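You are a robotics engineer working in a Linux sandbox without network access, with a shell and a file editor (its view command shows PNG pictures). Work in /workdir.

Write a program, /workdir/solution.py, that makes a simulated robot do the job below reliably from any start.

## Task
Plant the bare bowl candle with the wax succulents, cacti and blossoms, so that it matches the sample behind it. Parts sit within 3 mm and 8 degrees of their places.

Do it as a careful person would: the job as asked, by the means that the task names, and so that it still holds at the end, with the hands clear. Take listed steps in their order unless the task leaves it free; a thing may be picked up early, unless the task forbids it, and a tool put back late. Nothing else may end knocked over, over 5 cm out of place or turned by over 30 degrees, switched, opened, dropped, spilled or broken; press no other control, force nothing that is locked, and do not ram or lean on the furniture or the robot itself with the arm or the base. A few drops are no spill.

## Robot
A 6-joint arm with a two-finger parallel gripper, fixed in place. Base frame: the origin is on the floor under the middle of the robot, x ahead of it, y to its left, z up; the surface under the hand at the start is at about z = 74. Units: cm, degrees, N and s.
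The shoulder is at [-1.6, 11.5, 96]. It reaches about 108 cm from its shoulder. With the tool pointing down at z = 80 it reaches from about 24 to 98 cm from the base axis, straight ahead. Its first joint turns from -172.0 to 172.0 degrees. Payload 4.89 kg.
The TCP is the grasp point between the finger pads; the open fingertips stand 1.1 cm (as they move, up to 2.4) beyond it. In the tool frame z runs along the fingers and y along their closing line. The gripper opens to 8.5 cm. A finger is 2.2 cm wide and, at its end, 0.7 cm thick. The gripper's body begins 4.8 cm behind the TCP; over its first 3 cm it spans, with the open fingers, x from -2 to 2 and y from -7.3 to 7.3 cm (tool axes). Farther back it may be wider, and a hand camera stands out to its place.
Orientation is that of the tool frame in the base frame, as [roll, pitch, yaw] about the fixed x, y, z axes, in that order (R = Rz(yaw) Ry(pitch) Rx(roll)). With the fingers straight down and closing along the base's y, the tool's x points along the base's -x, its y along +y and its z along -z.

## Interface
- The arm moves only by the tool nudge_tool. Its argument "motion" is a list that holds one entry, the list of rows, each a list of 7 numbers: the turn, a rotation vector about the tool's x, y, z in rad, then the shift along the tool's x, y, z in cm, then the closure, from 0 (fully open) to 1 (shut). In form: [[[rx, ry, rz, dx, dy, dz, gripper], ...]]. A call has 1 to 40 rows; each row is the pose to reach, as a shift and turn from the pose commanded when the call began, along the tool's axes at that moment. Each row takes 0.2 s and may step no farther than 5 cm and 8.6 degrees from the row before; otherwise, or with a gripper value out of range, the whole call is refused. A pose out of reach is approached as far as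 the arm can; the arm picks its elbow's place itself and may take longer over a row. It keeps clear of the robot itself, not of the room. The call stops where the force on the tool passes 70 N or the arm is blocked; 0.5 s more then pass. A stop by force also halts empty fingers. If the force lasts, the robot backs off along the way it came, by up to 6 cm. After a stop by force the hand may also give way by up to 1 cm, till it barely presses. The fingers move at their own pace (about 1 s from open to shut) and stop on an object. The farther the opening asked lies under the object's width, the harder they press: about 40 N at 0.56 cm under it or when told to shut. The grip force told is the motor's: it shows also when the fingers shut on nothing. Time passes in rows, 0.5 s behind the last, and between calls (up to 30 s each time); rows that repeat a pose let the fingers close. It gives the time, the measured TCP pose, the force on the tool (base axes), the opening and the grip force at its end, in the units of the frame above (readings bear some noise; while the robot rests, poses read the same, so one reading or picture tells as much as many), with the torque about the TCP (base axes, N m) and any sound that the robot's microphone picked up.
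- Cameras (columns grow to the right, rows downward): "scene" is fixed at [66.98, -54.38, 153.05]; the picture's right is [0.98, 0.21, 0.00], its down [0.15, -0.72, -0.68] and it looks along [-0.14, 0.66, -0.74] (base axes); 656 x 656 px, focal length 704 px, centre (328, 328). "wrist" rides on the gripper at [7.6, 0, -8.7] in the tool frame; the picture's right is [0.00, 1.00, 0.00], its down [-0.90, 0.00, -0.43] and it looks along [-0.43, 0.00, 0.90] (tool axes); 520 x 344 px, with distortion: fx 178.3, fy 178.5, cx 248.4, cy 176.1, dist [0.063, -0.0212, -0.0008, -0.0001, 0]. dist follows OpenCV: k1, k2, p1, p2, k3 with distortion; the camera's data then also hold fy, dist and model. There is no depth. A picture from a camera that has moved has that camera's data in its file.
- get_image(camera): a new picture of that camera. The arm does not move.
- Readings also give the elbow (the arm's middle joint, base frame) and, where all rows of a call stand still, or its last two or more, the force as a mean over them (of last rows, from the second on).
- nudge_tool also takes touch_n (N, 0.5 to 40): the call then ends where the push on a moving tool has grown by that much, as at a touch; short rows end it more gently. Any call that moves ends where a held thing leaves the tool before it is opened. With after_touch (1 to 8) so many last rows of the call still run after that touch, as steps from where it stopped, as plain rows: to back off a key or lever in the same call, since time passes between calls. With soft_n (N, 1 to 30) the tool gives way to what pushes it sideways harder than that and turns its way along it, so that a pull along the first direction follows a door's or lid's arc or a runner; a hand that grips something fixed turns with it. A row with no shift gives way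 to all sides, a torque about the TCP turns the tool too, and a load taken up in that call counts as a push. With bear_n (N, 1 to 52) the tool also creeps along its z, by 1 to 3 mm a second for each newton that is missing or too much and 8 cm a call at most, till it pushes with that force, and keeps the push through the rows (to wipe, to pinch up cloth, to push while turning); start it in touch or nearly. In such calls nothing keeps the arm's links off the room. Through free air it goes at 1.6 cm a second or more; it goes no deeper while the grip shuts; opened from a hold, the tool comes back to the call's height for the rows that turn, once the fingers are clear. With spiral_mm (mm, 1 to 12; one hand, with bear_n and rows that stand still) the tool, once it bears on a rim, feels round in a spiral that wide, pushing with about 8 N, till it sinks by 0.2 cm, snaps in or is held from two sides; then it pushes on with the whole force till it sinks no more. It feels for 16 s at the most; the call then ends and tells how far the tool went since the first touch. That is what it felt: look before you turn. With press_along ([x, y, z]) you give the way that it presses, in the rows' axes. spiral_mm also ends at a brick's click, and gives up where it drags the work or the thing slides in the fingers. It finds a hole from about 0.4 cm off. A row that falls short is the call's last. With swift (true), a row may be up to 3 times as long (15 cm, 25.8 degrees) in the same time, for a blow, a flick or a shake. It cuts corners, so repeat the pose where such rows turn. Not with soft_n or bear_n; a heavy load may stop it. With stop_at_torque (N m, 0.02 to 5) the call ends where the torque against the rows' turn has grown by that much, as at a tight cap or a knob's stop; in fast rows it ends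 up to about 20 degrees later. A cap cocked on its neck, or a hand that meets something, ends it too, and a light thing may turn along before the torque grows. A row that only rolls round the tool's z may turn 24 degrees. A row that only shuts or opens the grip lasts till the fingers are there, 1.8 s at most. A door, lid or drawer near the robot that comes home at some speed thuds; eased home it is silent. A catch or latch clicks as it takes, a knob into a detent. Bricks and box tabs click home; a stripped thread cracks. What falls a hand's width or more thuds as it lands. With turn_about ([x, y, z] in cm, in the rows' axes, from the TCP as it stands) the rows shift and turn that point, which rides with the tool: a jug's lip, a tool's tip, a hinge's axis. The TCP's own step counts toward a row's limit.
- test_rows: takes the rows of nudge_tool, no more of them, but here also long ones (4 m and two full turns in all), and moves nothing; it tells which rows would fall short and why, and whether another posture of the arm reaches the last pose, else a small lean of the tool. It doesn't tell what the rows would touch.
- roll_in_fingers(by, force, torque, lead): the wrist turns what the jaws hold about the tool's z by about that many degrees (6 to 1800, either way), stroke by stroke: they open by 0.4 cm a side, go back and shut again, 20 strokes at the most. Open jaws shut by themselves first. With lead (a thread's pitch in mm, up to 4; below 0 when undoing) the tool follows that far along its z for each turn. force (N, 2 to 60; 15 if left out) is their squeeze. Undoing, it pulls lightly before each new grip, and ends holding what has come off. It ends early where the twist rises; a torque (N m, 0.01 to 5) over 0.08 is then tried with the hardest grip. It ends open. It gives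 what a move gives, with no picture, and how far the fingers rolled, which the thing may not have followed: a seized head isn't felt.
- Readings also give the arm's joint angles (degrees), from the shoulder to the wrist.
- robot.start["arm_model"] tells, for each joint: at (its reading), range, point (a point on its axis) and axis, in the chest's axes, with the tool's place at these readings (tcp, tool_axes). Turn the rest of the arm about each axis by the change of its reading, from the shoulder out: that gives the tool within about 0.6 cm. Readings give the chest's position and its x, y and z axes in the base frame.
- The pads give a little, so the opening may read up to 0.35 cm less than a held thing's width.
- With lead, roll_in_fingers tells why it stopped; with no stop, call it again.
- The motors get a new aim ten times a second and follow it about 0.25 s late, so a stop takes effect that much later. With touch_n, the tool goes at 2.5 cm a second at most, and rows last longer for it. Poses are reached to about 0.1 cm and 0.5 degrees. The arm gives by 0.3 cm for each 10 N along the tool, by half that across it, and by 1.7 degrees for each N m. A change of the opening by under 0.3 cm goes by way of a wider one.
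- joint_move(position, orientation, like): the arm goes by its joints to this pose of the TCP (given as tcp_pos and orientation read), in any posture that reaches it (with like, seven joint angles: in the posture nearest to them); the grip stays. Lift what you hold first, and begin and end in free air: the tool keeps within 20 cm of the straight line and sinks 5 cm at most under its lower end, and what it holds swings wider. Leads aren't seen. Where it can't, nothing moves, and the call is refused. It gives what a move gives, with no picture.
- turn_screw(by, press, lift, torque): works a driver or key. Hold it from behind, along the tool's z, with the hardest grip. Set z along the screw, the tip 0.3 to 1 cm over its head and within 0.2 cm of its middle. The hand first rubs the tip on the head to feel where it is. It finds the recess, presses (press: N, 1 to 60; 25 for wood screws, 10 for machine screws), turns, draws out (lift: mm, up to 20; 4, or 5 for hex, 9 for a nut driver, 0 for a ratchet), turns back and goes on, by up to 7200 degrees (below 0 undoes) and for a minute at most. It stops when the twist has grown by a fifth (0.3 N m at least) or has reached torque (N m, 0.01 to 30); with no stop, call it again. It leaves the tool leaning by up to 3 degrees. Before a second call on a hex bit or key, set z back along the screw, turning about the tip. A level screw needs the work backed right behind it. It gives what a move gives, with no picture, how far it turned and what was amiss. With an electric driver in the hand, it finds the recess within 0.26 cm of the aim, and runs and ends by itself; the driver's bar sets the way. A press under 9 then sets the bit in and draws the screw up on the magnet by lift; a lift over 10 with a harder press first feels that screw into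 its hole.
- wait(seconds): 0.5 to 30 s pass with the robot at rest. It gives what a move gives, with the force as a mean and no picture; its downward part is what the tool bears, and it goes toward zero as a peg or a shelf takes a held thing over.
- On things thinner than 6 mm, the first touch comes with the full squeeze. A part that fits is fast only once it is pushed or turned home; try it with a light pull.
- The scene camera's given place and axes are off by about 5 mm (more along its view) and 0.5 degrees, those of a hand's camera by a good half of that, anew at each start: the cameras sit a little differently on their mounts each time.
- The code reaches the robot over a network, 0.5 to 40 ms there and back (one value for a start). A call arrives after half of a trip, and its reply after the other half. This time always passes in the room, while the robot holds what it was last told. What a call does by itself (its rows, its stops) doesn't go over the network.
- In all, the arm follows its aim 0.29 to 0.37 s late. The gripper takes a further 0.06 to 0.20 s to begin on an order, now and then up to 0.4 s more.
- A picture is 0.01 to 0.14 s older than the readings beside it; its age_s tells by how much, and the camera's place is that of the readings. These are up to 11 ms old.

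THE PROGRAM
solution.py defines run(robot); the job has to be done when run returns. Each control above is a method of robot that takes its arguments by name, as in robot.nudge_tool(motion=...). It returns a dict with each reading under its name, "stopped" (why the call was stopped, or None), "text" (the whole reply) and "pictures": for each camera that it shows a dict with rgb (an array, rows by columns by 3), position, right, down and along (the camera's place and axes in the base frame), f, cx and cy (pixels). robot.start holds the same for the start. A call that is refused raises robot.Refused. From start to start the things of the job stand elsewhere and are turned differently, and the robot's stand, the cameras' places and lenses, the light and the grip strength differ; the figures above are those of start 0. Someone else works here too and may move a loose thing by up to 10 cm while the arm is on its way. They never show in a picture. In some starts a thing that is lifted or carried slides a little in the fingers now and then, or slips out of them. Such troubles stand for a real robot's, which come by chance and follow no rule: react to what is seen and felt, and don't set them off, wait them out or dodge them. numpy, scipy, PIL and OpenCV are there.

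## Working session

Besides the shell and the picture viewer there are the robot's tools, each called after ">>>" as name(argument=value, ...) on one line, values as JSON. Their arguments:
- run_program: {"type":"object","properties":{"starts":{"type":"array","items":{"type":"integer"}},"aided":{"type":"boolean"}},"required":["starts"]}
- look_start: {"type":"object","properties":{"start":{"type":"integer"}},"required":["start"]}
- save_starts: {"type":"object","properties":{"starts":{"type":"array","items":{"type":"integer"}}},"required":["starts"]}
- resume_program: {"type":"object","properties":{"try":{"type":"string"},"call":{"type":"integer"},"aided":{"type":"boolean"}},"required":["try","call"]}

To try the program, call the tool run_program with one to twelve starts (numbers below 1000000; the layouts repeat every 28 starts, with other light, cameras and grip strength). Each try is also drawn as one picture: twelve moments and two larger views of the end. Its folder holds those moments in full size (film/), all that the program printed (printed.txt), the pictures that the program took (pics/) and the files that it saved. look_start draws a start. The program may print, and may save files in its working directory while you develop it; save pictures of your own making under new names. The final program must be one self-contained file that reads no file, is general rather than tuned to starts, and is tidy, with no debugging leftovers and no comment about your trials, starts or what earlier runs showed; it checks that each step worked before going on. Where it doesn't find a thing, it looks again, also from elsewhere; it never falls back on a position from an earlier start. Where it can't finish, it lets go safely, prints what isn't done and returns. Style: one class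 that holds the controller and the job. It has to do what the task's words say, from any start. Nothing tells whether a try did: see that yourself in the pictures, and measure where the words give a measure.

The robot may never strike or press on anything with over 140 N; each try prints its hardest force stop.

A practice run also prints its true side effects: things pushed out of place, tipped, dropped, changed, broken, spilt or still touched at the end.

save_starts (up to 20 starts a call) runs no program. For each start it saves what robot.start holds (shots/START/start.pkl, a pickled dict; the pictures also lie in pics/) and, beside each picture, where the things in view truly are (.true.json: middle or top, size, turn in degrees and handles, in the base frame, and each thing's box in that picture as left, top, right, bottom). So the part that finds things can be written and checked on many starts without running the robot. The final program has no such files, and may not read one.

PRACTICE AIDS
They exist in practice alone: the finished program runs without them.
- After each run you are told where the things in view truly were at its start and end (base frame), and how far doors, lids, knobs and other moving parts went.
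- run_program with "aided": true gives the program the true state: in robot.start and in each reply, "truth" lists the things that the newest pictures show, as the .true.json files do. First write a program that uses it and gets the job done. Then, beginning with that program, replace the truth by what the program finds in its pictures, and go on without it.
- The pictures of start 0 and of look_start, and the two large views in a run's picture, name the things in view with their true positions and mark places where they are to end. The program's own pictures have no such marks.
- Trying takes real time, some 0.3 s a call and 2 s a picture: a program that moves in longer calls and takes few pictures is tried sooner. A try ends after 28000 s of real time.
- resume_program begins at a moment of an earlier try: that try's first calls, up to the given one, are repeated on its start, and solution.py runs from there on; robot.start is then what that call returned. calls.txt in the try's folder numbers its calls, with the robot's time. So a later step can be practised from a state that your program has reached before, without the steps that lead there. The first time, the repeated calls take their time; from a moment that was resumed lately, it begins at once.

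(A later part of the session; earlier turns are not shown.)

>>> run_program(starts=[572,573,574,575,576,577,578,579,580,581,582,583], aided=false)

```text
start 572: the program ran to its end; ended at 655 s after 407 calls; force stops 0; side effects: none; picture: runs/026_start572/film.png
truly, at the start (base frame, cm): green wax succulent middle [63.3, -8.0, 77.1], turned -90.0 degrees; purple wax succulent middle [63.3, 26.0, 77.0], turned -90.0 degrees; teal wax succulent middle [63.3, -17.0, 77.0], turned -90.0 degrees; pink wax ball cactus middle [64.5, 42.2, 76.4], turned 62.0 degrees; yellow wax succulent middle [57.6, 27.6, 76.2], turned 111.0 degrees; orange wax ball cactus middle [72.7, -18.7, 77.9], turned 72.0 degrees; red wax succulent middle [71.3, 35.0, 77.1], turned -90.0 degrees; blue wax succulent middle [55.3, -8.0, 77.1], turned -90.0 degrees; green wax column cactus middle [46.0, 23.6, 78.6], turned 118.0 degrees; pink wax blossom middle [71.3, 26.0, 76.7], turned -90.0 degrees; white wax blossom middle [55.3, -17.0, 76.7], turned -90.0 degrees
truly, at the end (base frame, cm): green wax succulent middle [56.7, 6.5, 79.8], turned -89.0 degrees; purple wax succulent middle [60.3, 2.9, 79.7], turned -90.0 degrees; teal wax succulent middle [65.3, 2.9, 79.7], turned -90.0 degrees; pink wax ball cactus middle [68.9, 6.4, 81.0], turned -116.0 degrees; yellow wax succulent middle [68.9, 11.5, 79.7], turned -91.0 degrees; orange wax ball cactus middle [65.4, 15.1, 81.0], turned 90.0 degrees; red wax succulent middle [60.3, 15.1, 79.8], turned -89.0 degrees; blue wax succulent middle [56.8, 11.5, 79.8], turned -90.0 degrees; green wax column cactus middle [62.9, 9.0, 82.6], turned 90.0 degrees; pink wax blossom middle [62.8, 9.0, 85.9], turned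 -88.0 degrees; white wax blossom middle [68.9, 6.4, 82.7], turned -90.0 degrees; bare bowl candle middle [62.8, 9.0, 77.3], turned -90.0 degrees; bowl candle board middle [62.3, 9.0, 75.4], turned -90.0 degrees
All parts are planted as in the sample.

start 573: the program ran to its end; ended at 739 s after 422 calls; force stops 0; side effects: none; picture: runs/026_start573/film.png
truly, at the start (base frame, cm): green wax succulent middle [64.4, -10.7, 76.2], turned -45.0 degrees; purple wax succulent middle [65.0, 23.7, 76.2], turned 48.0 degrees; teal wax succulent middle [63.3, -17.0, 77.0], turned -90.0 degrees; pink wax ball cactus middle [47.1, 31.9, 77.0], turned -54.0 degrees; yellow wax succulent middle [58.1, 26.3, 76.2], turned -160.0 degrees; orange wax ball cactus middle [47.7, -2.7, 77.0], turned -97.0 degrees; red wax succulent middle [69.5, 31.8, 76.7], turned 69.0 degrees; blue wax succulent middle [55.3, -8.0, 77.1], turned -90.0 degrees; green wax column cactus middle [63.1, 41.7, 76.4], turned -111.0 degrees; pink wax blossom middle [71.3, 26.0, 76.7], turned -90.0 degrees; white wax blossom middle [55.3, -17.0, 76.7], turned -90.0 degrees; bare bowl candle middle [62.8, 9.0, 77.3], turned -90.0 degrees; bowl candle board middle [62.3, 9.0, 75.4], turned -90.0 degrees; sample bowl candle middle [87.9, 14.1, 81.7], turned -85.0 degrees
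truly, at the end (base frame, cm): green wax succulent middle [56.7, 6.6, 79.8], turned -91.0 degrees; purple wax succulent middle [60.3, 3.0, 79.7], turned -91.0 degrees; teal wax succulent middle [65.3, 2.9, 79.7], turned -90.0 degrees; pink wax ball cactus middle [68.9, 6.5, 81.0], turned -90.0 degrees; yellow wax succulent middle [68.9, 11.6, 79.7], turned -91.0 degrees; orange wax ball cactus middle [65.4, 15.2, 81.0], turned -90.0 degrees; red wax succulent middle [60.3, 15.2, 79.8], turned -89.0 degrees; blue wax succulent middle [56.7, 11.5, 79.8], turned -90.0 degrees; green wax column cactus middle [62.8, 9.1, 82.6], turned -64.0 degrees; pink wax blossom middle [62.8, 9.2, 85.9], turned -90.0 degrees; white wax blossom middle [68.9, 6.6, 82.7], turned -90.0 degrees; bare bowl candle middle [62.8, 9.0, 77.3], turned -90.0 degrees; bowl candle board middle [62.3, 9.0, 75.4], turned -90.0 degrees
All parts are planted as in the sample.

start 574: the program ran to its end; ended at 824 s after 502 calls; force stops 0; side effects: none; picture: runs/026_start574/film.png
truly, at the start (base frame, cm): green wax succulent middle [68.3, -28.0, 77.1], turned -90.0 degrees; purple wax succulent middle [68.3, 6.0, 77.0], turned -90.0 degrees; teal wax succulent middle [68.3, -37.0, 77.0], turned -90.0 degrees; pink wax ball cactus middle [85.8, 16.5, 77.0], turned -140.0 degrees; yellow wax succulent middle [60.3, 6.0, 77.0], turned -90.0 degrees; orange wax ball cactus middle [81.0, -28.6, 77.0], turned 3.0 degrees; red wax succulent middle [74.6, 11.1, 76.7], turned 31.0 degrees; blue wax succulent middle [65.8, -22.5, 76.7], turned -55.0 degrees; green wax column cactus middle [64.9, 19.7, 76.4], turned -58.0 degrees; pink wax blossom middle [76.3, 6.0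, 76.7], turned -90.0 degrees; white wax blossom middle [60.3, -37.0, 76.7], turned -90.0 degrees; bare bowl candle middle [67.8, -11.0, 77.3], turned -90.0 degrees; bowl candle board middle [67.3, -11.0, 75.4], turned -90.0 degrees; sample bowl candle middle [94.3, -9.2, 81.7], turned -88.0 degrees
truly, at the end (base frame, cm): green wax succulent middle [61.8, -13.6, 79.8], turned -90.0 degrees; purple wax succulent middle [65.3, -17.2, 79.7], turned -90.0 degrees; teal wax succulent middle [70.3, -17.1, 79.7], turned -90.0 degrees; pink wax ball cactus middle [73.9, -13.6, 81.0], turned -89.0 degrees; yellow wax succulent middle [73.9, -8.5, 79.7], turned -90.0 degrees; orange wax ball cactus middle [70.3, -5.0, 81.0], turned 13.0 degrees; red wax succulent middle [65.3, -4.9, 79.8], turned -91.0 degrees; blue wax succulent middle [61.7, -8.5, 79.8], turned -90.0 degrees; green wax column cactus middle [67.9, -11.0, 82.6], turned -167.0 degrees; pink wax blossom middle [67.8, -11.1, 85.9], turned -65.0 degrees; white wax blossom middle [73.9, -13.7, 82.7], turned -87.0 degrees; bare bowl candle middle [67.8, -11.0, 77.3], turned -90.0 degrees; bowl candle board middle [67.3, -11.0, 75.4], turned -90.0 degrees
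All parts are planted as in the sample.

start 575: the program ran to its end; ended at 817 s after 487 calls; force stops 0; side effects: none; picture: runs/026_start575/film.png
truly, at the start (base frame, cm): green wax succulent middle [63.3, -18.0, 77.1], turned -90.0 degrees; purple wax succulent middle [63.8, 18.8, 76.2], turned -76.0 degrees; teal wax succulent middle [63.3, -27.0, 77.0], turned -90.0 degrees; pink wax ball cactus middle [68.6, 34.8, 77.0], turned 154.0 degrees; yellow wax succulent middle [55.3, 16.0, 77.0], turned -90.0 degrees; orange wax ball cactus middle [75.7, -15.9, 77.0], turned -89.0 degrees; red wax succulent middle [71.3, 25.0, 77.1], turned -90.0 degrees; blue wax succulent middle [55.3, -18.0, 77.1], turned -90.0 degrees; green wax column cactus middle [54.0, 19.7, 76.4], turned 70.0 degrees; pink wax blossom middle [71.3, 16.0, 76.7], turned -90.0 degrees; white wax blossom middle [55.3, -27.0, 76.7], turned -90.0 degrees; bare bowl candle middle [62.8, -1.0, 77.3], turned -90.0 degrees; bowl candle board middle [62.3, -1.0, 75.4], turned -90.0 degrees; sample bowl candle middle [89.2, 5.3, 81.7], turned -88.0 degrees
truly, at the end (base frame, cm): green wax succulent middle [56.8, -3.5, 79.8], turned -90.0 degrees; purple wax succulent middle [60.3, -7.1, 79.7], turned -90.0 degrees; teal wax succulent middle [65.4, -7.1, 79.7], turned -90.0 degrees; pink wax ball cactus middle [69.0, -3.5, 81.0], turned 118.0 degrees; yellow wax succulent middle [69.0, 1.5, 79.7], turned -88.0 degrees; orange wax ball cactus middle [65.4, 5.1, 81.0], turned -87.0 degrees; red wax succulent middle [60.4, 5.1, 79.8], turned -90.0 degrees; blue wax succulent middle [56.8, 1.5, 79.8], turned -90.0 degrees; green wax column cactus middle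 [62.9, -0.9, 82.6], turned 142.0 degrees; pink wax blossom middle [62.9, -1.0, 85.9], turned 102.0 degrees; white wax blossom middle [69.0, -3.6, 82.7], turned -65.0 degrees; bare bowl candle middle [62.9, -1.0, 77.3], turned -90.0 degrees; bowl candle board middle [62.3, -1.0, 75.4], turned -90.0 degrees
All parts are planted as in the sample.

start 576: the program ran to its end; ended at 630 s after 376 calls; force stops 0; side effects: none; picture: runs/026_start576/film.png
truly, at the start (base frame, cm): green wax succulent middle [73.3, -43.0, 77.1], turned -90.0 degrees; purple wax succulent middle [70.8, -9.9, 76.2], turned 140.0 degrees; teal wax succulent middle [73.3, -52.0, 77.0], turned -90.0 degrees; pink wax ball cactus middle [68.7, 7.0, 77.9], turned -26.0 degrees; yellow wax succulent middle [65.3, -9.0, 77.0], turned -90.0 degrees; orange wax ball cactus middle [83.8, -47.7, 77.9], turned 121.0 degrees; red wax succulent middle [81.3, 0.0, 77.1], turned -90.0 degrees; blue wax succulent middle [65.3, -43.0, 77.1], turned -90.0 degrees; green wax column cactus middle [57.3, -23.4, 78.6], turned 60.0 degrees; pink wax blossom middle [81.3, -9.0, 76.7], turned -90.0 degrees; white wax blossom middle [65.3, -52.0, 76.7], turned -90.0 degrees
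truly, at the end (base frame, cm): green wax succulent middle [66.7, -28.5, 79.8], turned -91.0 degrees; purple wax succulent middle [70.3, -32.2, 79.7], turned -90.0 degrees; teal wax succulent middle [75.4, -32.2, 79.7], turned -90.0 degrees; pink wax ball cactus middle [78.9, -28.6, 81.0], turned -116.0 degrees; yellow wax succulent middle [78.9, -23.5, 79.7], turned -90.0 degrees; orange wax ball cactus middle [75.3, -20.0, 81.0], turned -168.0 degrees; red wax succulent middle [70.3, -20.0, 79.8], turned -90.0 degrees; blue wax succulent middle [66.8, -23.6, 79.8], turned -91.0 degrees; green wax column cactus middle [72.8, -26.0, 82.6], turned 64.0 degrees; pink wax blossom middle [72.8, -26.0, 85.9], turned -91.0 degrees; white wax blossom middle [78.8, -28.7, 82.7], turned -92.0 degrees; bare bowl candle middle [72.8, -26.0, 77.3], turned -90.0 degrees; bowl candle board middle [72.3, -26.0, 75.4], turned -90.0 degrees
All parts are planted as in the sample.

start 577: the program ran to its end; ended at 658 s after 394 calls; force stops 0; side effects: none; picture: runs/026_start577/film.png
truly, at the start (base frame, cm): green wax succulent middle [73.3, -23.0, 77.1], turned -90.0 degrees; purple wax succulent middle [73.3, 11.0, 77.0], turned -90.0 degrees; teal wax succulent middle [73.3, -32.0, 77.0], turned -90.0 degrees; pink wax ball cactus middle [90.5, 19.1, 77.0], turned 132.0 degrees; yellow wax succulent middle [65.3, 11.0, 77.0], turned -90.0 degrees; orange wax ball cactus middle [84.3, -24.4, 77.9], turned 141.0 degrees; red wax succulent middle [81.1, 14.4, 76.7], turned 148.0 degrees; blue wax succulent middle [65.3, -23.0, 77.1], turned -90.0 degrees; green wax column cactus middle [58.8, 17.7, 78.6], turned -118.0 degrees; pink wax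 blossom middle [81.3, 10.9, 76.7], turned -89.0 degrees; white wax blossom middle [65.3, -32.0, 76.7], turned -90.0 degrees
truly, at the end (base frame, cm): green wax succulent middle [66.6, -8.4, 79.8], turned -92.0 degrees; purple wax succulent middle [70.2, -11.9, 79.7], turned -90.0 degrees; teal wax succulent middle [75.2, -11.9, 79.7], turned -90.0 degrees; pink wax ball cactus middle [78.7, -8.3, 81.0], turned 167.0 degrees; yellow wax succulent middle [78.8, -3.2, 79.7], turned -90.0 degrees; orange wax ball cactus middle [75.1, 0.3, 81.0], turned 166.0 degrees; red wax succulent middle [70.1, 0.3, 79.8], turned -90.0 degrees; blue wax succulent middle [66.5, -3.3, 79.8], turned -90.0 degrees; green wax column cactus middle [72.7, -5.8, 82.6], turned -142.0 degrees; pink wax blossom middle [72.7, -5.8, 85.9], turned -86.0 degrees; white wax blossom middle [78.7, -8.3, 82.7], turned -90.0 degrees; bare bowl candle middle [72.6, -5.8, 77.3], turned -90.0 degrees; bowl candle board middle [72.3, -6.0, 75.4], turned -90.0 degrees
All parts are planted as in the sample.

start 578: the program ran to its end; ended at 667 s after 409 calls; force stops 0; side effects: none; picture: runs/026_start578/film.png
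truly, at the start (base frame, cm): green wax succulent middle [68.3, -3.0, 77.1], turned -90.0 degrees; purple wax succulent middle [68.3, 31.0, 77.0], turned -90.0 degrees; teal wax succulent middle [68.3, -12.0, 77.0], turned -90.0 degrees; pink wax ball cactus middle [48.8, 29.4, 75.7], turned -59.0 degrees; yellow wax succulent middle [60.3, 31.0, 77.0], turned -90.0 degrees; orange wax ball cactus middle [75.2, -13.6, 77.9], turned 68.0 degrees; red wax succulent middle [76.3, 40.0, 77.1], turned -90.0 degrees; blue wax succulent middle [60.3, -3.0, 77.1], turned -90.0 degrees; green wax column cactus middle [80.8, 33.9, 78.6], turned 106.0 degrees; pink wax blossom middle [76.3, 31.0, 76.7], turned -90.0 degrees; white wax blossom middle [60.3, -12.0, 76.7], turned -90.0 degrees; bare bowl candle middle [67.8, 14.0, 77.3], turned -90.0 degrees; bowl candle board middle [67.3, 14.0, 75.4], turned -90.0 degrees
truly, at the end (base frame, cm): green wax succulent middle [61.7, 11.5, 79.8], turned -90.0 degrees; purple wax succulent middle [65.3, 7.9, 79.7], turned -90.0 degrees; teal wax succulent middle [70.3, 7.9, 79.7], turned -90.0 degrees; pink wax ball cactus middle [73.9, 11.5, 81.0], turned -64.0 degrees; yellow wax succulent middle [74.0, 16.5, 79.7], turned -91.0 degrees; orange wax ball cactus middle [70.4, 20.1, 81.0], turned 90.0 degrees; red wax succulent middle [65.3, 20.1, 79.8], turned -89.0 degrees; blue wax succulent middle [61.7, 16.6, 79.8], turned -90.0 degrees; green wax column cactus middle [67.8, 14.0, 82.6], turned 90.0 degrees; pink wax blossom middle [67.8, 14.0, 85.9], turned -90.0 degrees; white wax blossom middle [73.9, 11.5, 82.7], turned -90.0 degrees; bare bowl candle middle [67.8, 14.0, 77.3], turned -90.0 degrees; bowl candle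 board middle [67.3, 14.0, 75.4], turned -90.0 degrees
All parts are planted as in the sample.

start 579: the program ran to its end; ended at 696 s after 417 calls; force stops 0; side effects: none; picture: runs/026_start579/film.png
truly, at the start (base frame, cm): green wax succulent middle [68.3, -23.0, 77.1], turned -90.0 degrees; purple wax succulent middle [68.3, 11.0, 77.0], turned -90.0 degrees; teal wax succulent middle [68.3, -32.0, 77.0], turned -90.0 degrees; pink wax ball cactus middle [54.6, 26.2, 77.9], turned -37.0 degrees; yellow wax succulent middle [57.5, 11.8, 76.2], turned 106.0 degrees; orange wax ball cactus middle [51.4, -23.5, 77.0], turned 83.0 degrees; red wax succulent middle [76.3, 20.0, 77.1], turned -90.0 degrees; blue wax succulent middle [60.3, -23.0, 77.1], turned -90.0 degrees; green wax column cactus middle [84.7, 10.2, 78.6], turned 66.0 degrees; pink wax blossom middle [76.3, 11.0, 76.7], turned -90.0 degrees; white wax blossom middle [60.3, -32.0, 76.7], turned -90.0 degrees; bare bowl candle middle [67.8, -6.0, 77.3], turned -90.0 degrees; bowl candle board middle [67.3, -6.0, 75.4], turned -90.0 degrees
truly, at the end (base frame, cm): green wax succulent middle [61.7, -8.6, 79.8], turned -90.0 degrees; purple wax succulent middle [65.4, -12.1, 79.7], turned -90.0 degrees; teal wax succulent middle [70.4, -12.1, 79.7], turned -90.0 degrees; pink wax ball cactus middle [73.9, -8.6, 81.0], turned 13.0 degrees; yellow wax succulent middle [74.0, -3.5, 79.7], turned -89.0 degrees; orange wax ball cactus middle [70.4, 0.0, 81.0], turned 65.0 degrees; red wax succulent middle [65.4, 0.1, 79.8], turned -90.0 degrees; blue wax succulent middle [61.8, -3.5, 79.8], turned -91.0 degrees; green wax column cactus middle [67.9, -6.1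, 82.6], turned 39.0 degrees; pink wax blossom middle [67.8, -6.1, 85.9], turned -89.0 degrees; white wax blossom middle [74.0, -8.5, 82.7], turned -90.0 degrees; bare bowl candle middle [67.9, -6.0, 77.3], turned -90.0 degrees; bowl candle board middle [67.3, -6.0, 75.4], turned -90.0 degrees
All parts are planted as in the sample.

start 580: the program ran to its end; ended at 812 s after 491 calls; force stops 0; side effects: none; picture: runs/026_start580/film.png
truly, at the start (base frame, cm): green wax succulent middle [71.3, 2.8, 76.8], turned -99.0 degrees; purple wax succulent middle [68.3, 31.0, 77.0], turned -90.0 degrees; teal wax succulent middle [68.3, -12.0, 77.0], turned -90.0 degrees; pink wax ball cactus middle [84.5, 41.3, 77.0], turned 63.0 degrees; yellow wax succulent middle [60.3, 31.0, 77.0], turned -90.0 degrees; orange wax ball cactus middle [61.0, -21.3, 77.0], turned 159.0 degrees; red wax succulent middle [74.9, 33.7, 76.9], turned 7.0 degrees; blue wax succulent middle [60.3, -3.0, 77.1], turned -90.0 degrees; green wax column cactus middle [52.6, 37.3, 78.6], turned -14.0 degrees; pink wax blossom middle [76.3, 30.9, 76.7], turned -91.0 degrees; white wax blossom middle [60.3, -12.0, 76.7], turned -90.0 degrees
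truly, at the end (base frame, cm): green wax succulent middle [61.7, 11.5, 79.8], turned -90.0 degrees; purple wax succulent middle [65.3, 7.9, 79.7], turned -90.0 degrees; teal wax succulent middle [70.4, 7.9, 79.7], turned -90.0 degrees; pink wax ball cactus middle [73.9, 11.5, 81.0], turned 90.0 degrees; yellow wax succulent middle [73.9, 16.6, 79.7], turned -90.0 degrees; orange wax ball cactus middle [70.3, 20.1, 81.0], turned -167.0 degrees; red wax succulent middle [65.2, 20.1, 79.8], turned -87.0 degrees; blue wax succulent middle [61.7, 16.6, 79.8], turned -90.0 degrees; green wax column cactus middle [67.8, 14.0, 82.6], turned -39.0 degrees; pink wax blossom middle [67.8, 14.1, 85.9], turned -91.0 degrees; white wax blossom middle [73.9, 11.5, 82.7], turned -90.0 degrees; bare bowl candle middle [67.8, 14.0, 77.3], turned -90.0 degrees; bowl candle board middle [67.3, 14.0, 75.4], turned -90.0 degrees
All parts are planted as in the sample.

start 581: the program ran to its end; ended at 819 s after 490 calls; force stops 0; side effects: none; picture: runs/026_start581/film.png
truly, at the start (base frame, cm): green wax succulent middle [72.6, -23.4, 76.7], turned -6.0 degrees; purple wax succulent middle [68.3, 16.0, 77.0], turned -90.0 degrees; teal wax succulent middle [68.3, -27.0, 77.0], turned -90.0 degrees; pink wax ball cactus middle [65.5, 33.4, 77.0], turned 21.0 degrees; yellow wax succulent middle [60.3, 16.0, 77.0], turned -90.0 degrees; orange wax ball cactus middle [62.3, -34.1, 77.9], turned 97.0 degrees; red wax succulent middle [85.4, 29.9, 75.9], turned -32.0 degrees; blue wax succulent middle [60.3, -18.0, 77.1], turned -90.0 degrees; green wax column cactus middle [85.2, 21.2, 78.6], turned 1.0 degrees; pink wax blossom middle [76.3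, 16.0, 76.7], turned -90.0 degrees; white wax blossom middle [60.3, -27.0, 76.7], turned -90.0 degrees; bare bowl candle middle [67.8, -1.0, 77.3], turned -90.0 degrees; bowl candle board middle [67.3, -1.0, 75.4], turned -90.0 degrees
truly, at the end (base frame, cm): green wax succulent middle [61.7, -3.5, 79.8], turned -89.0 degrees; purple wax succulent middle [65.2, -7.1, 79.7], turned -90.0 degrees; teal wax succulent middle [70.3, -7.1, 79.7], turned -90.0 degrees; pink wax ball cactus middle [73.9, -3.6, 81.0], turned -38.0 degrees; yellow wax succulent middle [73.9, 1.5, 79.7], turned -90.0 degrees; orange wax ball cactus middle [70.3, 5.1, 81.0], turned -167.0 degrees; red wax succulent middle [65.3, 5.1, 79.8], turned -89.0 degrees; blue wax succulent middle [61.7, 1.5, 79.8], turned -90.0 degrees; green wax column cactus middle [67.8, -1.0, 82.6], turned -13.0 degrees; pink wax blossom middle [67.9, -1.0, 85.9], turned -88.0 degrees; white wax blossom middle [73.8, -3.7, 82.7], turned -88.0 degrees; bare bowl candle middle [67.8, -1.0, 77.3], turned -90.0 degrees; bowl candle board middle [67.3, -1.0, 75.4], turned -90.0 degrees
All parts are planted as in the sample.

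start 582: the program ran to its end; ended at 582 s after 352 calls; force stops 0; side effects: none; picture: runs/026_start582/film.png
truly, at the start (base frame, cm): green wax succulent middle [73.3, -23.0, 77.1], turned -90.0 degrees; purple wax succulent middle [73.3, 11.0, 77.0], turned -90.0 degrees; teal wax succulent middle [73.3, -32.0, 77.0], turned -90.0 degrees; pink wax ball cactus middle [68.7, 29.1, 77.0], turned -110.0 degrees; yellow wax succulent middle [66.7, 10.0, 77.0], turned -173.0 degrees; orange wax ball cactus middle [90.1, -24.6, 77.0], turned -50.0 degrees; red wax succulent middle [81.3, 20.0, 77.1], turned -90.0 degrees; blue wax succulent middle [65.3, -23.0, 77.1], turned -90.0 degrees; green wax column cactus middle [86.4, 20.4, 78.6], turned 177.0 degrees; pink wax blossom middle [81.3, 11.0, 76.7], turned -90.0 degrees; white wax blossom middle [65.3, -32.0, 76.7], turned -90.0 degrees
truly, at the end (base frame, cm): green wax succulent middle [66.8, -8.7, 79.8], turned -90.0 degrees; purple wax succulent middle [70.4, -12.3, 79.7], turned -90.0 degrees; teal wax succulent middle [75.3, -12.3, 79.7], turned -89.0 degrees; pink wax ball cactus middle [78.9, -8.8, 81.0], turned -116.0 degrees; yellow wax succulent middle [79.0, -3.7, 79.7], turned -92.0 degrees; orange wax ball cactus middle [75.5, -0.1, 81.0], turned -39.0 degrees; red wax succulent middle [70.4, -0.1, 79.8], turned -90.0 degrees; blue wax succulent middle [66.8, -3.7, 79.8], turned -91.0 degrees; green wax column cactus middle [72.9, -6.2, 82.6], turned 167.0 degrees; pink wax blossom middle [73.0, -6.1, 85.9], turned -90.0 degrees; white wax blossom middle [78.9, -8.9, 82.7], turned -90.0 degrees; bare bowl candle middle [72.9, -6.2, 77.3], turned -90.0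 degrees; bowl candle board middle [72.3, -6.0, 75.4], turned -90.0 degrees
All parts are planted as in the sample.

start 583: the program ran to its end; ended at 775 s after 467 calls; force stops 0; side effects: none; picture: runs/026_start583/film.png
truly, at the start (base frame, cm): green wax succulent middle [49.7, -54.0, 77.1], turned -135.0 degrees; purple wax succulent middle [75.8, -28.0, 76.2], turned 150.0 degrees; teal wax succulent middle [43.3, -60.3, 77.0], turned -135.0 degrees; pink wax ball cactus middle [92.6, -26.9, 77.9], turned 111.0 degrees; yellow wax succulent middle [71.4, -23.5, 76.2], turned -18.0 degrees; orange wax ball cactus middle [61.8, -63.8, 77.0], turned -156.0 degrees; red wax succulent middle [85.8, -29.2, 77.1], turned -135.0 degrees; blue wax succulent middle [44.0, -48.3, 77.1], turned -135.0 degrees; green wax column cactus middle [69.4, -17.4, 76.4], turned -142.0 degrees; pink wax blossom middle [79.4, -35.6, 76.7], turned -135.0 degrees; white wax blossom middle [37.7, -54.7, 76.7], turned -135.0 degrees; bare bowl candle middle [61.4, -41.6, 77.3], turned -135.0 degrees; bowl candle board middle [61.0, -41.2, 75.4], turned -135.0 degrees
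truly, at the end (base frame, cm): green wax succulent middle [55.2, -39.0, 79.8], turned -136.0 degrees; purple wax succulent middle [55.2, -44.1, 79.7], turned -137.0 degrees; teal wax succulent middle [58.8, -47.7, 79.7], turned -135.0 degrees; pink wax ball cactus middle [63.8, -47.7, 81.0], turned 45.0 degrees; yellow wax succulent middle [67.4, -44.2, 79.7], turned -136.0 degrees; orange wax ball cactus middle [67.5, -39.0, 81.0], turned -82.0 degrees; red wax succulent middle [63.9, -35.5, 79.8], turned -134.0 degrees; blue wax succulent middle [58.9, -35.5, 79.8], turned -135.0 degrees; green wax column cactus middle [61.4, -41.6, 82.6], turned -161.0 degrees; pink wax blossom middle [61.4, -41.6, 85.9], turned -134.0 degrees; white wax blossom middle [63.8, -47.8, 82.7], turned -135.0 degrees; bare bowl candle middle [61.4, -41.6, 77.3], turned -135.0 degrees; bowl candle board middle [61.0, -41.2, 75.4], turned -135.0 degrees
All parts are planted as in the sample.
```

```bash
cd /workdir; head -12 runs/026_start575/calls.txt | cut -c1-260; echo ...; for d in runs/025_* runs/026_*; do echo $d $(grep -ci 'thud' $d/calls.txt) $(grep -ciE 'left the|leaves|slip|lost' $d/calls.txt); done; cut -d' ' -f4- runs/026_start575/calls.txt | sed 's/[-0-9.]\+/N/g' | cut -c1-120 | sort | uniq -c | sort -rn | head -20; cat runs/026_start575/printed.txt
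```

```text
1 0.0 s get_image
2 2.2 s nudge_tool
3 2.2 s get_image
4 5.6 s nudge_tool
5 5.6 s get_image
6 8.6 s nudge_tool
7 8.6 s get_image
8 12.3 s nudge_tool
9 12.4 s get_image
10 15.3 s nudge_tool
11 15.3 s get_image
12 19.0 s nudge_tool
...
runs/025_start560 0 0
runs/025_start561 0 0
runs/025_start562 0 0
runs/025_start563 0 0
runs/025_start564 0 0
runs/025_start565 0 0
runs/025_start566 0 0
runs/025_start567 0 0
runs/025_start568 0 0
runs/025_start569 0 0
runs/025_start570 0 0
runs/025_start571 0 0
runs/026_start572 0 0
runs/026_start573 0 0
runs/026_start574 0 0
runs/026_start575 0 0
runs/026_start576 0 0
runs/026_start577 0 0
runs/026_start578 0 0
runs/026_start579 0 0
runs/026_start580 0 0
runs/026_start581 0 0
runs/026_start582 0 0
runs/026_start583 0 0
    325 nudge_tool
    161 get_image
      1 wait
All parts are planted as in the sample.
```

View /workdir/runs/026_start575/film.png

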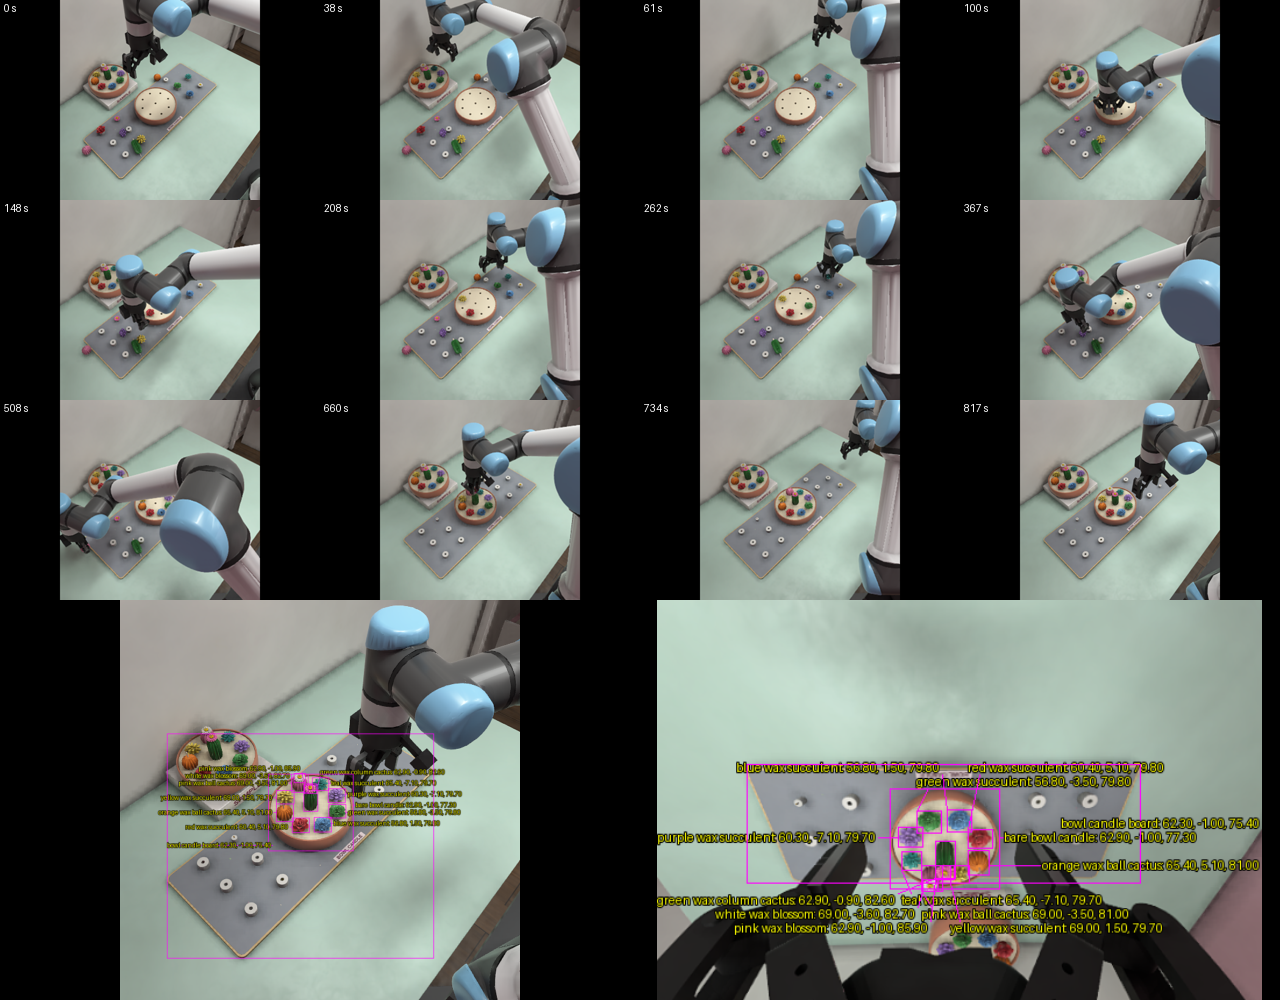

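```bash
cd /workdir; cat > dev/waits.py <<'E'
import sys,glob
for d in sorted(sum([glob.glob('runs/%s_*'%p) for p in sys.argv[1:]],[])):
    L=[l.split() for l in open(d+'/calls.txt')]
    w=[(int(l[0]),round(float(l[1])),round(float(l[1])-float(L[i-1][1]),1)) for i,l in enumerate(L) if l[3]=='wait']
    j=[l[0] for l in L if l[3]=='joint_move']
    print(d,w,j, set(' '.join(l[4:]) for l in L))
E
python3 dev/waits.py 025 026; ls runs/026_start575/pics | wc -l; ls runs/026_start575/pics | tail -5
```

```text
runs/025_start560 [(68, 118, 2.6), (70, 121, 2.6), (72, 123, 2.6)] [] {''}
runs/025_start561 [] [] {''}
runs/025_start562 [] ['17'] {''}
runs/025_start563 [] ['17'] {''}
runs/025_start564 [] [] {''}
runs/025_start565 [] ['17'] {''}
runs/025_start566 [] [] {''}
runs/025_start567 [(281, 442, 5.6), (299, 476, 5.6)] [] {''}
runs/025_start568 [] [] {''}
runs/025_start569 [] [] {''}
runs/025_start570 [] [] {''}
runs/025_start571 [] [] {''}
runs/026_start572 [] [] {''}
runs/026_start573 [] [] {''}
runs/026_start574 [] ['23'] {''}
runs/026_start575 [(85, 148, 5.6)] [] {''}
runs/026_start576 [] ['17'] {''}
runs/026_start577 [] ['17'] {''}
runs/026_start578 [] ['17', '25'] {''}
runs/026_start579 [] ['23'] {''}
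runs/026_start580 [] ['17', '25'] {''}
runs/026_start581 [] [] {''}
runs/026_start582 [] ['17'] {''}
runs/026_start583 [] ['17'] {''}
326
534_wrist.png
536_wrist.json
536_wrist.png
539_wrist.json
539_wrist.png
```

```bash
cd /workdir; sed -n 10,34p runs/026_start578/calls.txt | tr '\n' ';'; echo; sed -n 10,30p runs/025_start565/calls.txt | tr '\n' ';'; echo; python3 dev/waits.py 021 023 024 | cut -c1-150 | sed 's/\[(.*)\]/W/' ; cat dev/logrun.py | head -80; cat dev/tr.py
```

```text
10 14.8 s nudge_tool;11 14.8 s get_image;12 18.1 s nudge_tool;13 18.1 s get_image;14 20.6 s nudge_tool;15 20.6 s get_image;16 22.6 s nudge_tool;17 24.6 s joint_move;18 30.5 s nudge_tool;19 30.6 s get_image;20 32.6 s nudge_tool;21 32.7 s get_image;22 40.8 s nudge_tool;23 40.8 s get_image;24 43.3 s nudge_tool;25 45.9 s joint_move;26 52.2 s nudge_tool;27 52.2 s get_image;28 57.5 s nudge_tool;29 57.5 s get_image;30 59.8 s nudge_tool;31 59.8 s get_image;32 62.1 s nudge_tool;33 62.1 s get_image;34 64.4 s nudge_tool;
10 14.8 s nudge_tool;11 14.8 s get_image;12 18.1 s nudge_tool;13 18.1 s get_image;14 20.9 s nudge_tool;15 20.9 s get_image;16 22.9 s nudge_tool;17 25.1 s joint_move;18 30.9 s nudge_tool;19 30.9 s get_image;20 32.9 s nudge_tool;21 32.9 s get_image;22 41.0 s nudge_tool;23 41.0 s get_image;24 48.1 s nudge_tool;25 48.1 s get_image;26 53.3 s nudge_tool;27 53.3 s get_image;28 56.0 s nudge_tool;29 56.0 s get_image;30 58.2 s nudge_tool;
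runs/021_start451 [(71, 120, 5.5), (73, 126, 5.6), (75, 131, 5.5), (77, 137, 5.5), (79, 142, 5.6), (81, 148, 5.5), (83, 154, 5.6), (85, 159, 5.6), (87
runs/021_start452 [] [] {''}
runs/021_start454 [] [] {''}
runs/021_start455 [] [] {''}
runs/021_start460 [] [] {''}
runs/021_start462 [] [] {''}
runs/021_start464 [] ['17'] {''}
runs/021_start468 [] ['17'] {''}
runs/021_start469 [] [] {''}
runs/021_start471 [] ['17'] {''}
runs/021_start473 [] ['17'] {''}
runs/021_start474 W [] {''}
runs/023_start504 W [] {''}
runs/023_start506 [] ['17'] {''}
runs/023_start507 W ['17'] {''}
runs/023_start510 [] [] {''}
runs/023_start512 [] [] {''}
runs/023_start515 [] [] {''}
runs/023_start518 W [] {''}
runs/023_start521 W ['17'] {''}
runs/023_start524 W ['17'] {''}
runs/023_start525 [] [] {''}
runs/023_start528 [] [] {''}
runs/023_start530 W ['400', '406'] {''}
runs/024_start539 W [] {''}
runs/024_start541 W [] {''}
runs/024_start544 W [] {''}
runs/024_start545 W [] {''}
runs/024_start546 W ['23'] {''}
runs/024_start547 W [] {''}
runs/024_start548 [] ['17'] {''}
runs/024_start549 W ['17'] {''}
runs/024_start552 W ['17', '25'] {''}
runs/024_start555 W ['17'] {''}
runs/024_start557 W ['17'] {''}
runs/024_start558 W [] {''}


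import pickle, time, traceback
class Spy:
    """Passes calls on, keeps the truth and logs stops."""
    def __init__(self, robot):
        self.r = robot; self.start = robot.start; self.Refused = robot.Refused; self.truth = {}; self.n = 0; self.t = 0; self.f = open('log.txt', 'w'); self.trace = []
    def log(self, *a):
        print('%4d %5.0f' % (self.n, self.t), *a, file=self.f, flush=True)
    def __getattr__(self, name):
        def call(**kw):
            r = getattr(self.r, name)(**kw); self.n += 1; self.t = r.get('time', self.t)
            for t in r.get('truth', []): self.truth[t['name'].replace(' wax', '')] = t
            if r.get('stopped') and not ('as much as was asked' in r['stopped'] or 'it sank' in r['stopped']): self.log('   stopped:', r['stopped'][:200])
            if 'spiral_mm' in kw or 'sound' in r['text'].lower() or 'heard' in r['text'].lower(): self.log('   text:', ' | '.join(l for l in r['text'].split('\n') if not l.startswith(('time', 'tcp', 'orient', 'contact', 'ft_', 'grip', 'joint', 'elbow', 'chest', 'mean')))[:130])
            if 'tcp_pos' in r: self.trace.append(dict(n=self.n, t=self.t, tcp=r['tcp_pos'], ori=r['orientation'], w=r['grip_width'], g=r['gripper_force'], f=r['contact_force'], stopped=r['stopped'], truth=dict(self.truth), kw={k: v for k, v in kw.items() if k != 'motion'}))
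            return r
        return call

def r2(v): return np.round(v, 2).tolist()
class Dev(Planter):
    views = []
    def L(self, *a): self.robot.log(*a)
    def err(self, p):
        t = self.robot.truth.get(p.name)
        if not t or p.base is None: return ''
        return 'err %s true tilt %s' % (r2(p.base + p.axis * (t['size'][2] / 2 - p.kind.stem) - t['centre']), t['tilt'])
    def inhand(self):
        if not self.held: return ''
        p = self.held.part; t = self.robot.truth.get(p.name)
        if not t: return 'w %.2f' % self.width
        return 'w %.2f inhand %s tilt %s' % (self.width, r2((np.array(t['centre']) - self.tcp) @ self.turn - self.held.base - self.held.axis * (t['size'][2] / 2 - p.kind.stem)), t['tilt'])
    def look(self, camera='wrist'):
        v = super().look(camera); v.n = self.robot.n
        self.views.append({k: x for k, x in vars(v).items() if k != 'blobs'} | dict(tcp=self.tcp, turn=self.turn, width=self.width, held=self.held and dict(name=self.held.part.name, base=self.held.base, axis=self.held.axis), truth=dict(self.robot.truth)))
        return v
    def search(self, parts, views=()):
        self.L('SEARCH', [p.name for p in parts] if len(parts) < 11 else 'all'); super().search(parts, views)
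        for p in parts:
            if p.base is None: self.L('  NOT FOUND', p.name)
    def observe(self, point, wanted):
        ok = super().observe(point, wanted)
        for p in wanted:
          if len(wanted) < 2 or p.name not in ok or not self.in_place(p): self.L('seen' if p.name in ok else 'UNSEEN', p.name, p.base is not None and r2(self.to_kit(p.base)), 'tilt %.0f' % self.tilt_of(p.axis), self.err(p))
        return ok
    def misfit(self, part, view, shifts=0.0):
        m = super().misfit(part, view, shifts); np.ndim(m) == 0 and m > 1.2 and self.L('  misfit %.2f' % m); self.lastm = m; return m
    def hole_near(self, view, point):
        m = super().hole_near(view, point); self.L('  hole', None if m is None else r2(m - point)); return m
    def check_grip(self, view):
        before = self.inhand(); b = self.held.base; ok = super().check_grip(view)
        self.L('  grip' if ok else '  GRIP BAD', 'SLID' if self.held.base is not b else '', 'u %.2f cost %.2f' % (-1.2 + .03 * self.lastm.argmin(), self.lastm.min()), before); return ok
    def grip(self, part, hold):
        ok = super().grip(part, hold); self.L('  pick' if ok else '  PICK FAILED', 'lean', hold.lean, 'gap %.2f skew %.0f' % (hold.gap, hold.skew), self.inhand()); return ok
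    def put(self, plan):
        part = self.held.part; self.arm_fault(part, plan)
        ok = super().put(plan); self.L('  put' if ok else '  PUT FAILED', plan.place, 'lean %.0f gap %.2f' % (self.attitude(plan.turn)[1], plan.gap), 'tilt %.0f' % self.tilt_of(part.axis), self.err(part), 'yaw', self.yaw_err(part)); return ok
    def lower(self, tcp, *a):
        h = super().lower(tcp, *a)
        if h > .3: self.L('    touch at %.2f' % h, a, 'xy', r2((self.tcp - tcp)[:2]), self.inhand())
        return h
    def blocker(self, part, plan):
        t = time.process_time(); o = super().blocker(part, plan)
        if o or not plan or plan.gap < .1: self.L('  BLOCKER', o and o.name, 'plan', plan and (plan.place, round(plan.gap, 2)), 'cpu %.0f' % (time.process_time() - t))
        return o
    def watch(self, part):
        t = self.robot.t; v = super().watch(part); self.L('  WATCHED %.0f' % (self.robot.t - t), v is not None and r2(v), self.err(part)); return v
    def track_bowl(self):
        super().track_bowl(); self.L('  BOWL', r2(self.bowl_shift), round(self.bowl_twist, 1))
    def arm_fault(self, part, plan): pass
    def yaw_err(self, part, spin=0):
        t = self.robot.truth.get(part.name); n = part.kind.repeats
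        return t and round(self.wrap((t['yaw'] + 90 + spin - self.bearing(self.axes[:, 0])) * n) / n)
    def spin_of(self, part, view):
        spin = super().spin_of(part, view); self.L('  SPIN', part.name, spin, 'err', self.yaw_err(part, spin), r2(view.place - part.base)); return spin
    def finish(self):
        super().finish(); self.L('YAWS', [self.yaw_err(p) for p in self.parts], 'TILTS', [self.robot.truth.get(p.name, {}).get('tilt') for p in self.parts])

def run(robot):
    spy = Spy(robot); s = globals().get('Faulty', Dev)(spy)
import sys,pickle,numpy as np
run,n0,n1=sys.argv[1],int(sys.argv[2]),int(sys.argv[3]); name=sys.argv[4] if len(sys.argv)>4 else None
d=pickle.load(open(f'/workdir/runs/{run}/log.pkl','rb'))
for t in d['trace']:
    if n0<=t['n']<=n1:
        tr=[v for k,v in t['truth'].items() if name and k.startswith(name)]
        print(t['n'],round(t['t'],1),np.round((np.array(t['tcp'])-d['origin'])@d['axes'],2),np.round(t['ori']),'w',t['w'],'g',t['g'],'f',np.round(np.array(t['f'])@d['axes'],1),(t['stopped'] or '')[:40],t['kw'],tr and (np.round((np.array(tr[0]['centre'])-d['origin'])@d['axes'],1),tr[0]['tilt']))
```

```bash
cd /workdir; for r in 023_start506 024_start552 024_start546; do echo $r; head -5 runs/$r/log.txt | cut -c1-200; python3 dev/tr.py $r 11 28; done; grep -n -B3 -A8 ' 39[0-9] \| 40[0-9] ' runs/023_start530/log.txt | cut -c1-160 | head -30; cat dev/replay.py
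```

```text
023_start506
  25    39 SEARCH all
  47    71 seen red succulent [8.45, 26.05, -2.7] tilt 0 err [-0.03, -0.03, 0.01] true tilt 0
  49    76   SPIN red succulent 0.0 err 0 [0.06, 0.14, 14.27]
  54    91   pick lean 0.0 gap 0.99 skew 0 w 3.47 inhand [-0.03, 0.01, 0.01] tilt 1
  58    97   grip  u -0.03 cost 0.21 w 3.47 inhand [-0.08, 0.0, -0.05] tilt 1
12 19.7 [20.48 -9.46 20.07] [ 180.   10. -135.] w 8.52 g 0.1 f [-0.1 -0.4 -0.7]  {} []
14 22.4 [21.9  11.83 19.71] [ 180.   10. -135.] w 8.52 g 0.0 f [-0.6 -0.  -0.5]  {} []
16 24.6 [22.01 11.66 23.73] [ 180.   10. -135.] w 8.52 g 0.0 f [-0.6  0.6  0.4]  {} []
17 27.0 [-13.54  11.63  28.01] [-180.    0. -149.] w 8.52 g 0.1 f [ 0.4 -0.1 -0.2]  {'position': [44.95460100437614, 38.837040327455526, 107.20627656135714], 'orientation': [-180.0, 0.0, -149.19522547630436], 'like': [44.906035900735816, -10.5, 0.0, 117.2, 106.7, 90.0, 0.0]} []
18 32.9 [23.31  8.87 13.21] [-180.  -10.   -7.] w 8.52 g 0.1 f [ 0.1 -0.4  0.2]  {} []
20 35.1 [17.93  8.95 10.22] [-180.  -10.   -9.] w 8.52 g 0.1 f [-0.3  0.6  0.8]  {} []
22 37.2 [18.91  1.67 14.11] [180. -10. -13.] w 8.52 g 0.1 f [ 0.3 -0.4 -0.7]  {} []
24 38.8 [22.42  2.55 14.09] [180. -10. -11.] w 8.52 g 0.0 f [ 0.2 -0.5  0.2]  {} []
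26 43.7 [10.55 11.95 13.38] [-180.   -0. -135.] w 8.52 g 0.1 f [0.3 0.  0.8]  {} []
28 46.1 [10.66 32.   13.36] [-180.   -0. -135.] w 8.52 g 0.1 f [-0.4  0.3 -0.6]  {} []
024_start552
  27    54 SEARCH all
  49    89 seen red succulent [6.9, 20.0, -1.88] tilt 155 err [0.01, 0.03, -0.11] true tilt 158
  54   103   pick lean -54.0 gap 0.51 skew 0 w 3.59 inhand [0.08, -0.01, -0.08] tilt 158
  54   103   FAULT slide [0.27, -0.0, 0.16]
  58   113   grip SLID u 0.30 cost 0.15 w 3.59 inhand [0.33, -0.01, 0.12] tilt 72
12 19.3 [22.01 -9.94 19.73] [180.  10. 180.] w 8.53 g 0.0 f [ 0.5 -0.5 -0.1]  {} []
14 21.6 [21.97 12.02 19.71] [180.  10. 180.] w 8.53 g 0.0 f [ 0.1 -0.4  0.1]  {} []
16 23.9 [21.94 11.93 24.07] [180.  10. 180.] w 8.53 g 0.1 f [ 0.3  0.  -0.5]  {} []
17 26.0 [-9.33  2.22 28.  ] [-180.    0. -177.] w 8.53 g 0.1 f [ 0.1 -0.2 -0.3]  {'position': [58.54463135711835, 16.227605338563176, 107.20766560830968], 'orientation': [179.99999999999997, 0.0, -176.95178594165714], 'like': [17.149475435383046, 7.3, 0.0, 99.0, 106.3, 90.0, 0.0]} []
18 31.7 [26.31 -2.72 14.03] [180. -10. -44.] w 8.53 g 0.1 f [-0.4 -0.3 -0.3]  {} []
20 33.9 [18.87 -2.1  10.46] [180. -10. -44.] w 8.53 g 0.1 f [0.1 0.2 0.7]  {} []
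22 42.1 [ 24.77 -21.4   10.87] [180.  -0. 101.] w 8.53 g 0.1 f [0.8 0.4 0. ]  {} []
24 44.5 [ 24.76 -21.27  23.5 ] [180.   0. 101.] w 8.53 g 0.0 f [ 0.  -0.9 -0.1]  {} []
25 47.1 [ -6.99 -18.66  28.03] [-180.    0.  161.] w 8.53 g 0.1 f [ 0.1  0.1 -0.5]  {'position': [60.79041862558165, -4.671251804913287, 107.20766560830968], 'orientation': [180.0, 0.0, 161.01617730161468], 'like': [-4.882561321345215, 7.3, 0.0, 99.0, 106.3, 90.0, 0.0]} []
26 53.5 [26.4  -9.2  14.18] [-180.  -10.  -48.] w 8.53 g 0.0 f [ 0.3  0.4 -0.7]  {} []
28 58.6 [10.6  11.94 13.49] [180.   0. 180.] w 8.53 g 0.0 f [0.7 0.1 0.3]  {} []
024_start546
  25    51 SEARCH all
  47    83 seen red succulent [6.91, 22.13, -3.1] tilt 0 err [0.08, -0.02, -0.03] true tilt 0
  49    86   SPIN red succulent -122.0 err -1 [0.4, -0.0, 13.91]
  54    96   pick lean 0.0 gap 1.55 skew 0 w 3.59 inhand [0.07, -0.02, -0.03] tilt 4
  58   104   grip  u -0.03 cost 0.27 w 3.59 inhand [0.05, 0.0, -0.03] tilt 4
12 19.3 [22.06 -9.95 19.62] [-180.   10. -180.] w 8.5 g 0.0 f [-0.  -0.8 -0.3]  {} []
14 22.1 [22.03 11.9  19.73] [-180.   10. -180.] w 8.5 g 0.2 f [-0.  -0.2 -0.8]  {} []
16 27.9 [26.15 10.2  13.23] [180. -10. -52.] w 8.5 g 0.0 f [ 1.   0.3 -0.1]  {} []
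18 30.1 [19.15 10.03 10.18] [-180.  -10.  -53.] w 8.5 g 0.1 f [0.  0.3 0.4]  {} []
20 38.3 [23.29 -9.48 10.36] [180.  -0.  92.] w 8.5 g 0.0 f [-0.4  0.3  0.2]  {} []
22 40.6 [23.15 -9.48 22.08] [180.  -0.  92.] w 8.5 g 0.0 f [-0.1  0.2  0.1]  {} []
23 44.2 [-8.3  -1.82 28.03] [-180.    0.  152.] w 8.5 g 0.1 f [-0.4  0.2  0.3]  {'position': [59.47491750059111, -12.913588518508568, 107.17175362999994], 'orientation': [180.0, -1.2722218725854067e-14, 152.33006261308407], 'like': [-13.56867600987584, 12.6, 0.0, 86.0, 98.5, 90.0, 0.0]} []
24 51.4 [26.75  3.25 14.26] [-180.  -10.  -56.] w 8.5 g 0.0 f [-0.6 -0.1 -0.8]  {} []
26 56.4 [10.63 11.99 13.18] [180.   0. 180.] w 8.5 g 0.0 f [ 0.3 -0.4 -0.1]  {} []
28 58.7 [10.7  31.89 13.25] [180.   0. 180.] w 8.5 g 0.0 f [0.  0.2 0. ]  {} []
55- 224   378   grip  u -0.06 cost 0.38 w 3.45 inhand [0.02, 0.01, -0.07] tilt 2
56- 224   378   hole [0.23, -0.06, 0.0]
57- 226   386     touch at 0.91 () xy [0.04, 0.0] w 3.45 inhand [0.05, -0.02, -0.15] tilt 2
58: 229   390   put holder lean 47 gap 0.58 tilt 0 err [0.1, 0.02, 0.02] true tilt 0 yaw 165
59: 235   398 seen purple succulent [0.66, 16.89, -2.7] tilt 0 err [0.03, -0.03, 0.02] true tilt 0
60: 237   401   SPIN purple succulent -164.0 err 1 [-0.28, 0.14, 14.58]
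61- 242   413   pick lean 0.0 gap 1.02 skew 0 w 3.56 inhand [-0.04, 0.04, 0.02] tilt 0
62- 246   422   grip  u 0.06 cost 0.63 w 3.56 inhand [-0.05, 0.03, -0.06] tilt 0
63- 246   422   hole [-0.04, -0.0, 0.0]
64- 248   428     touch at 1.90 () xy [0.05, 0.04] w 3.56 inhand [-0.06, -0.07, 0.02] tilt 0
65- 252   435   put seat lean -0 gap 0.22 tilt 0 err [-0.02, -0.06, 0.02] true tilt 0 yaw 1
66- 255   438   SPIN purple succulent 0.0 err 1 [-0.37, 0.23, 14.53]
67- 261   446 seen orange ball cactus [-2.83, -33.09, -3.1] tilt 0 err [-0.1, -0.02, -0.03] true tilt 0
68- 263   448   SPIN orange ball cactus 1.4285714285714286 err 0 [-0.3, 0.39, 15.2]
--
97- 360   627   PUT FAILED holder lean 45 gap 0.15 tilt 90 err [3.36, -9.91, 0.78] true tilt 90 yaw -11
98- 376   652 UNSEEN green column cactus [-2.3, 27.42, -3.3] tilt 67 err [0.41, -27.86, 1.68] true tilt 90
99- 376   652 SEARCH ['green column cactus']
100: 397   685    stopped: stopped in row 22: the force on the tool passed its limit at 77 N (the readings are from after the stop); the commanded pose is now t
101: 398   690    stopped: stopped in row 19: the force on the tool passed its limit at 70 N (the readings are from after the stop); the commanded pose is now t
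102: 401   697    stopped: stopped in row 18: the force on the tool passed its limit at 70 N (the readings are from after the stop); the commanded pose is now t
103: 402   697 seen green column cactus [-2.99, 56.61, -3.51] tilt 94 err [-0.03, -0.04, -0.06] true tilt 90
104: 402   697   PICK FAILED lean -18.0 gap 0.29 skew 0 
105: 403   702    stopped: stopped in row 15: the force on the tool passed its limit at 70 N (the readings are from after the stop); the commanded pose is now t
106: 404   705    stopped: stopped in row 15: the force on the tool passed its limit at 70 N (the readings are from after the stop); the commanded pose is now t
107: 407   713    stopped: stopped in row 18: the force on the tool passed its limit at 70 N (the readings are from after the stop); the commanded pose is now t
108- 412   720 seen green column cactus [-3.02, 56.57, -3.48] tilt 94 err [-0.05, -0.06, -0.02] true tilt 90
109- 417   735   pick lean 18.0 gap 0.29 skew 0 w 2.92 inhand [0.03, 0.03, -0.03] tilt 90
110- 421   744   grip  u 0.03 cost 0.28 w 2.92 inhand [0.04, 0.04, 0.02] tilt 86
111- 423   750     touch at 2.17 (3.0, 0.1) xy [0.02, 0.01] w 2.92 inhand [0.08, -0.02, 0.03] tilt 86
"""Replays a logged try offline: replay.load(RUN, start_number) -> a robot that gives the logged replies."""
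import pickle, glob, json, numpy as np
from PIL import Image
class Out(Exception): pass
class Replay:
    class Refused(Exception): pass
    def __init__(self, run):
        k = int(run.split('start')[1]); d = f'/workdir/runs/{run}'
        self.start = pickle.load(open(f'/workdir/shots/{k}/start.pkl', 'rb'))
        self.start['pictures']['wrist']['rgb'] = np.array(Image.open(d + '/pics/000_wrist.png').convert('RGB'))
        self.log = pickle.load(open(d + '/log.pkl', 'rb')); self.trace = {t['n']: t for t in self.log['trace']}
        self.pics = [p for p in sorted(glob.glob(d + '/pics/*.png')) if '/000_' not in p]; self.n = 0; self.k = 0
    def get_image(self, camera):
        self.n += 1; p = self.pics[self.k]; self.k += 1
        pic = json.load(open(p[:-3] + 'json')); pic['rgb'] = np.array(Image.open(p).convert('RGB'))
        return dict(pictures={camera: pic}, text='', stopped=None)
    def step(self, **kw):
        self.n += 1
        if self.n not in self.trace: raise Out(self.n)
        t = self.trace[self.n]
        return {'tcp_pos': t['tcp'], 'orientation': t['ori'], 'grip_width': t['w'], 'gripper_force': t['g'], 'contact_force': t['f'], 'stopped': t['stopped'], 'text': '', 'time': t['t'], 'joint angles': [0] * 7, 'truth': list(t['truth'].values())}
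    nudge_tool = wait = joint_move = step
```

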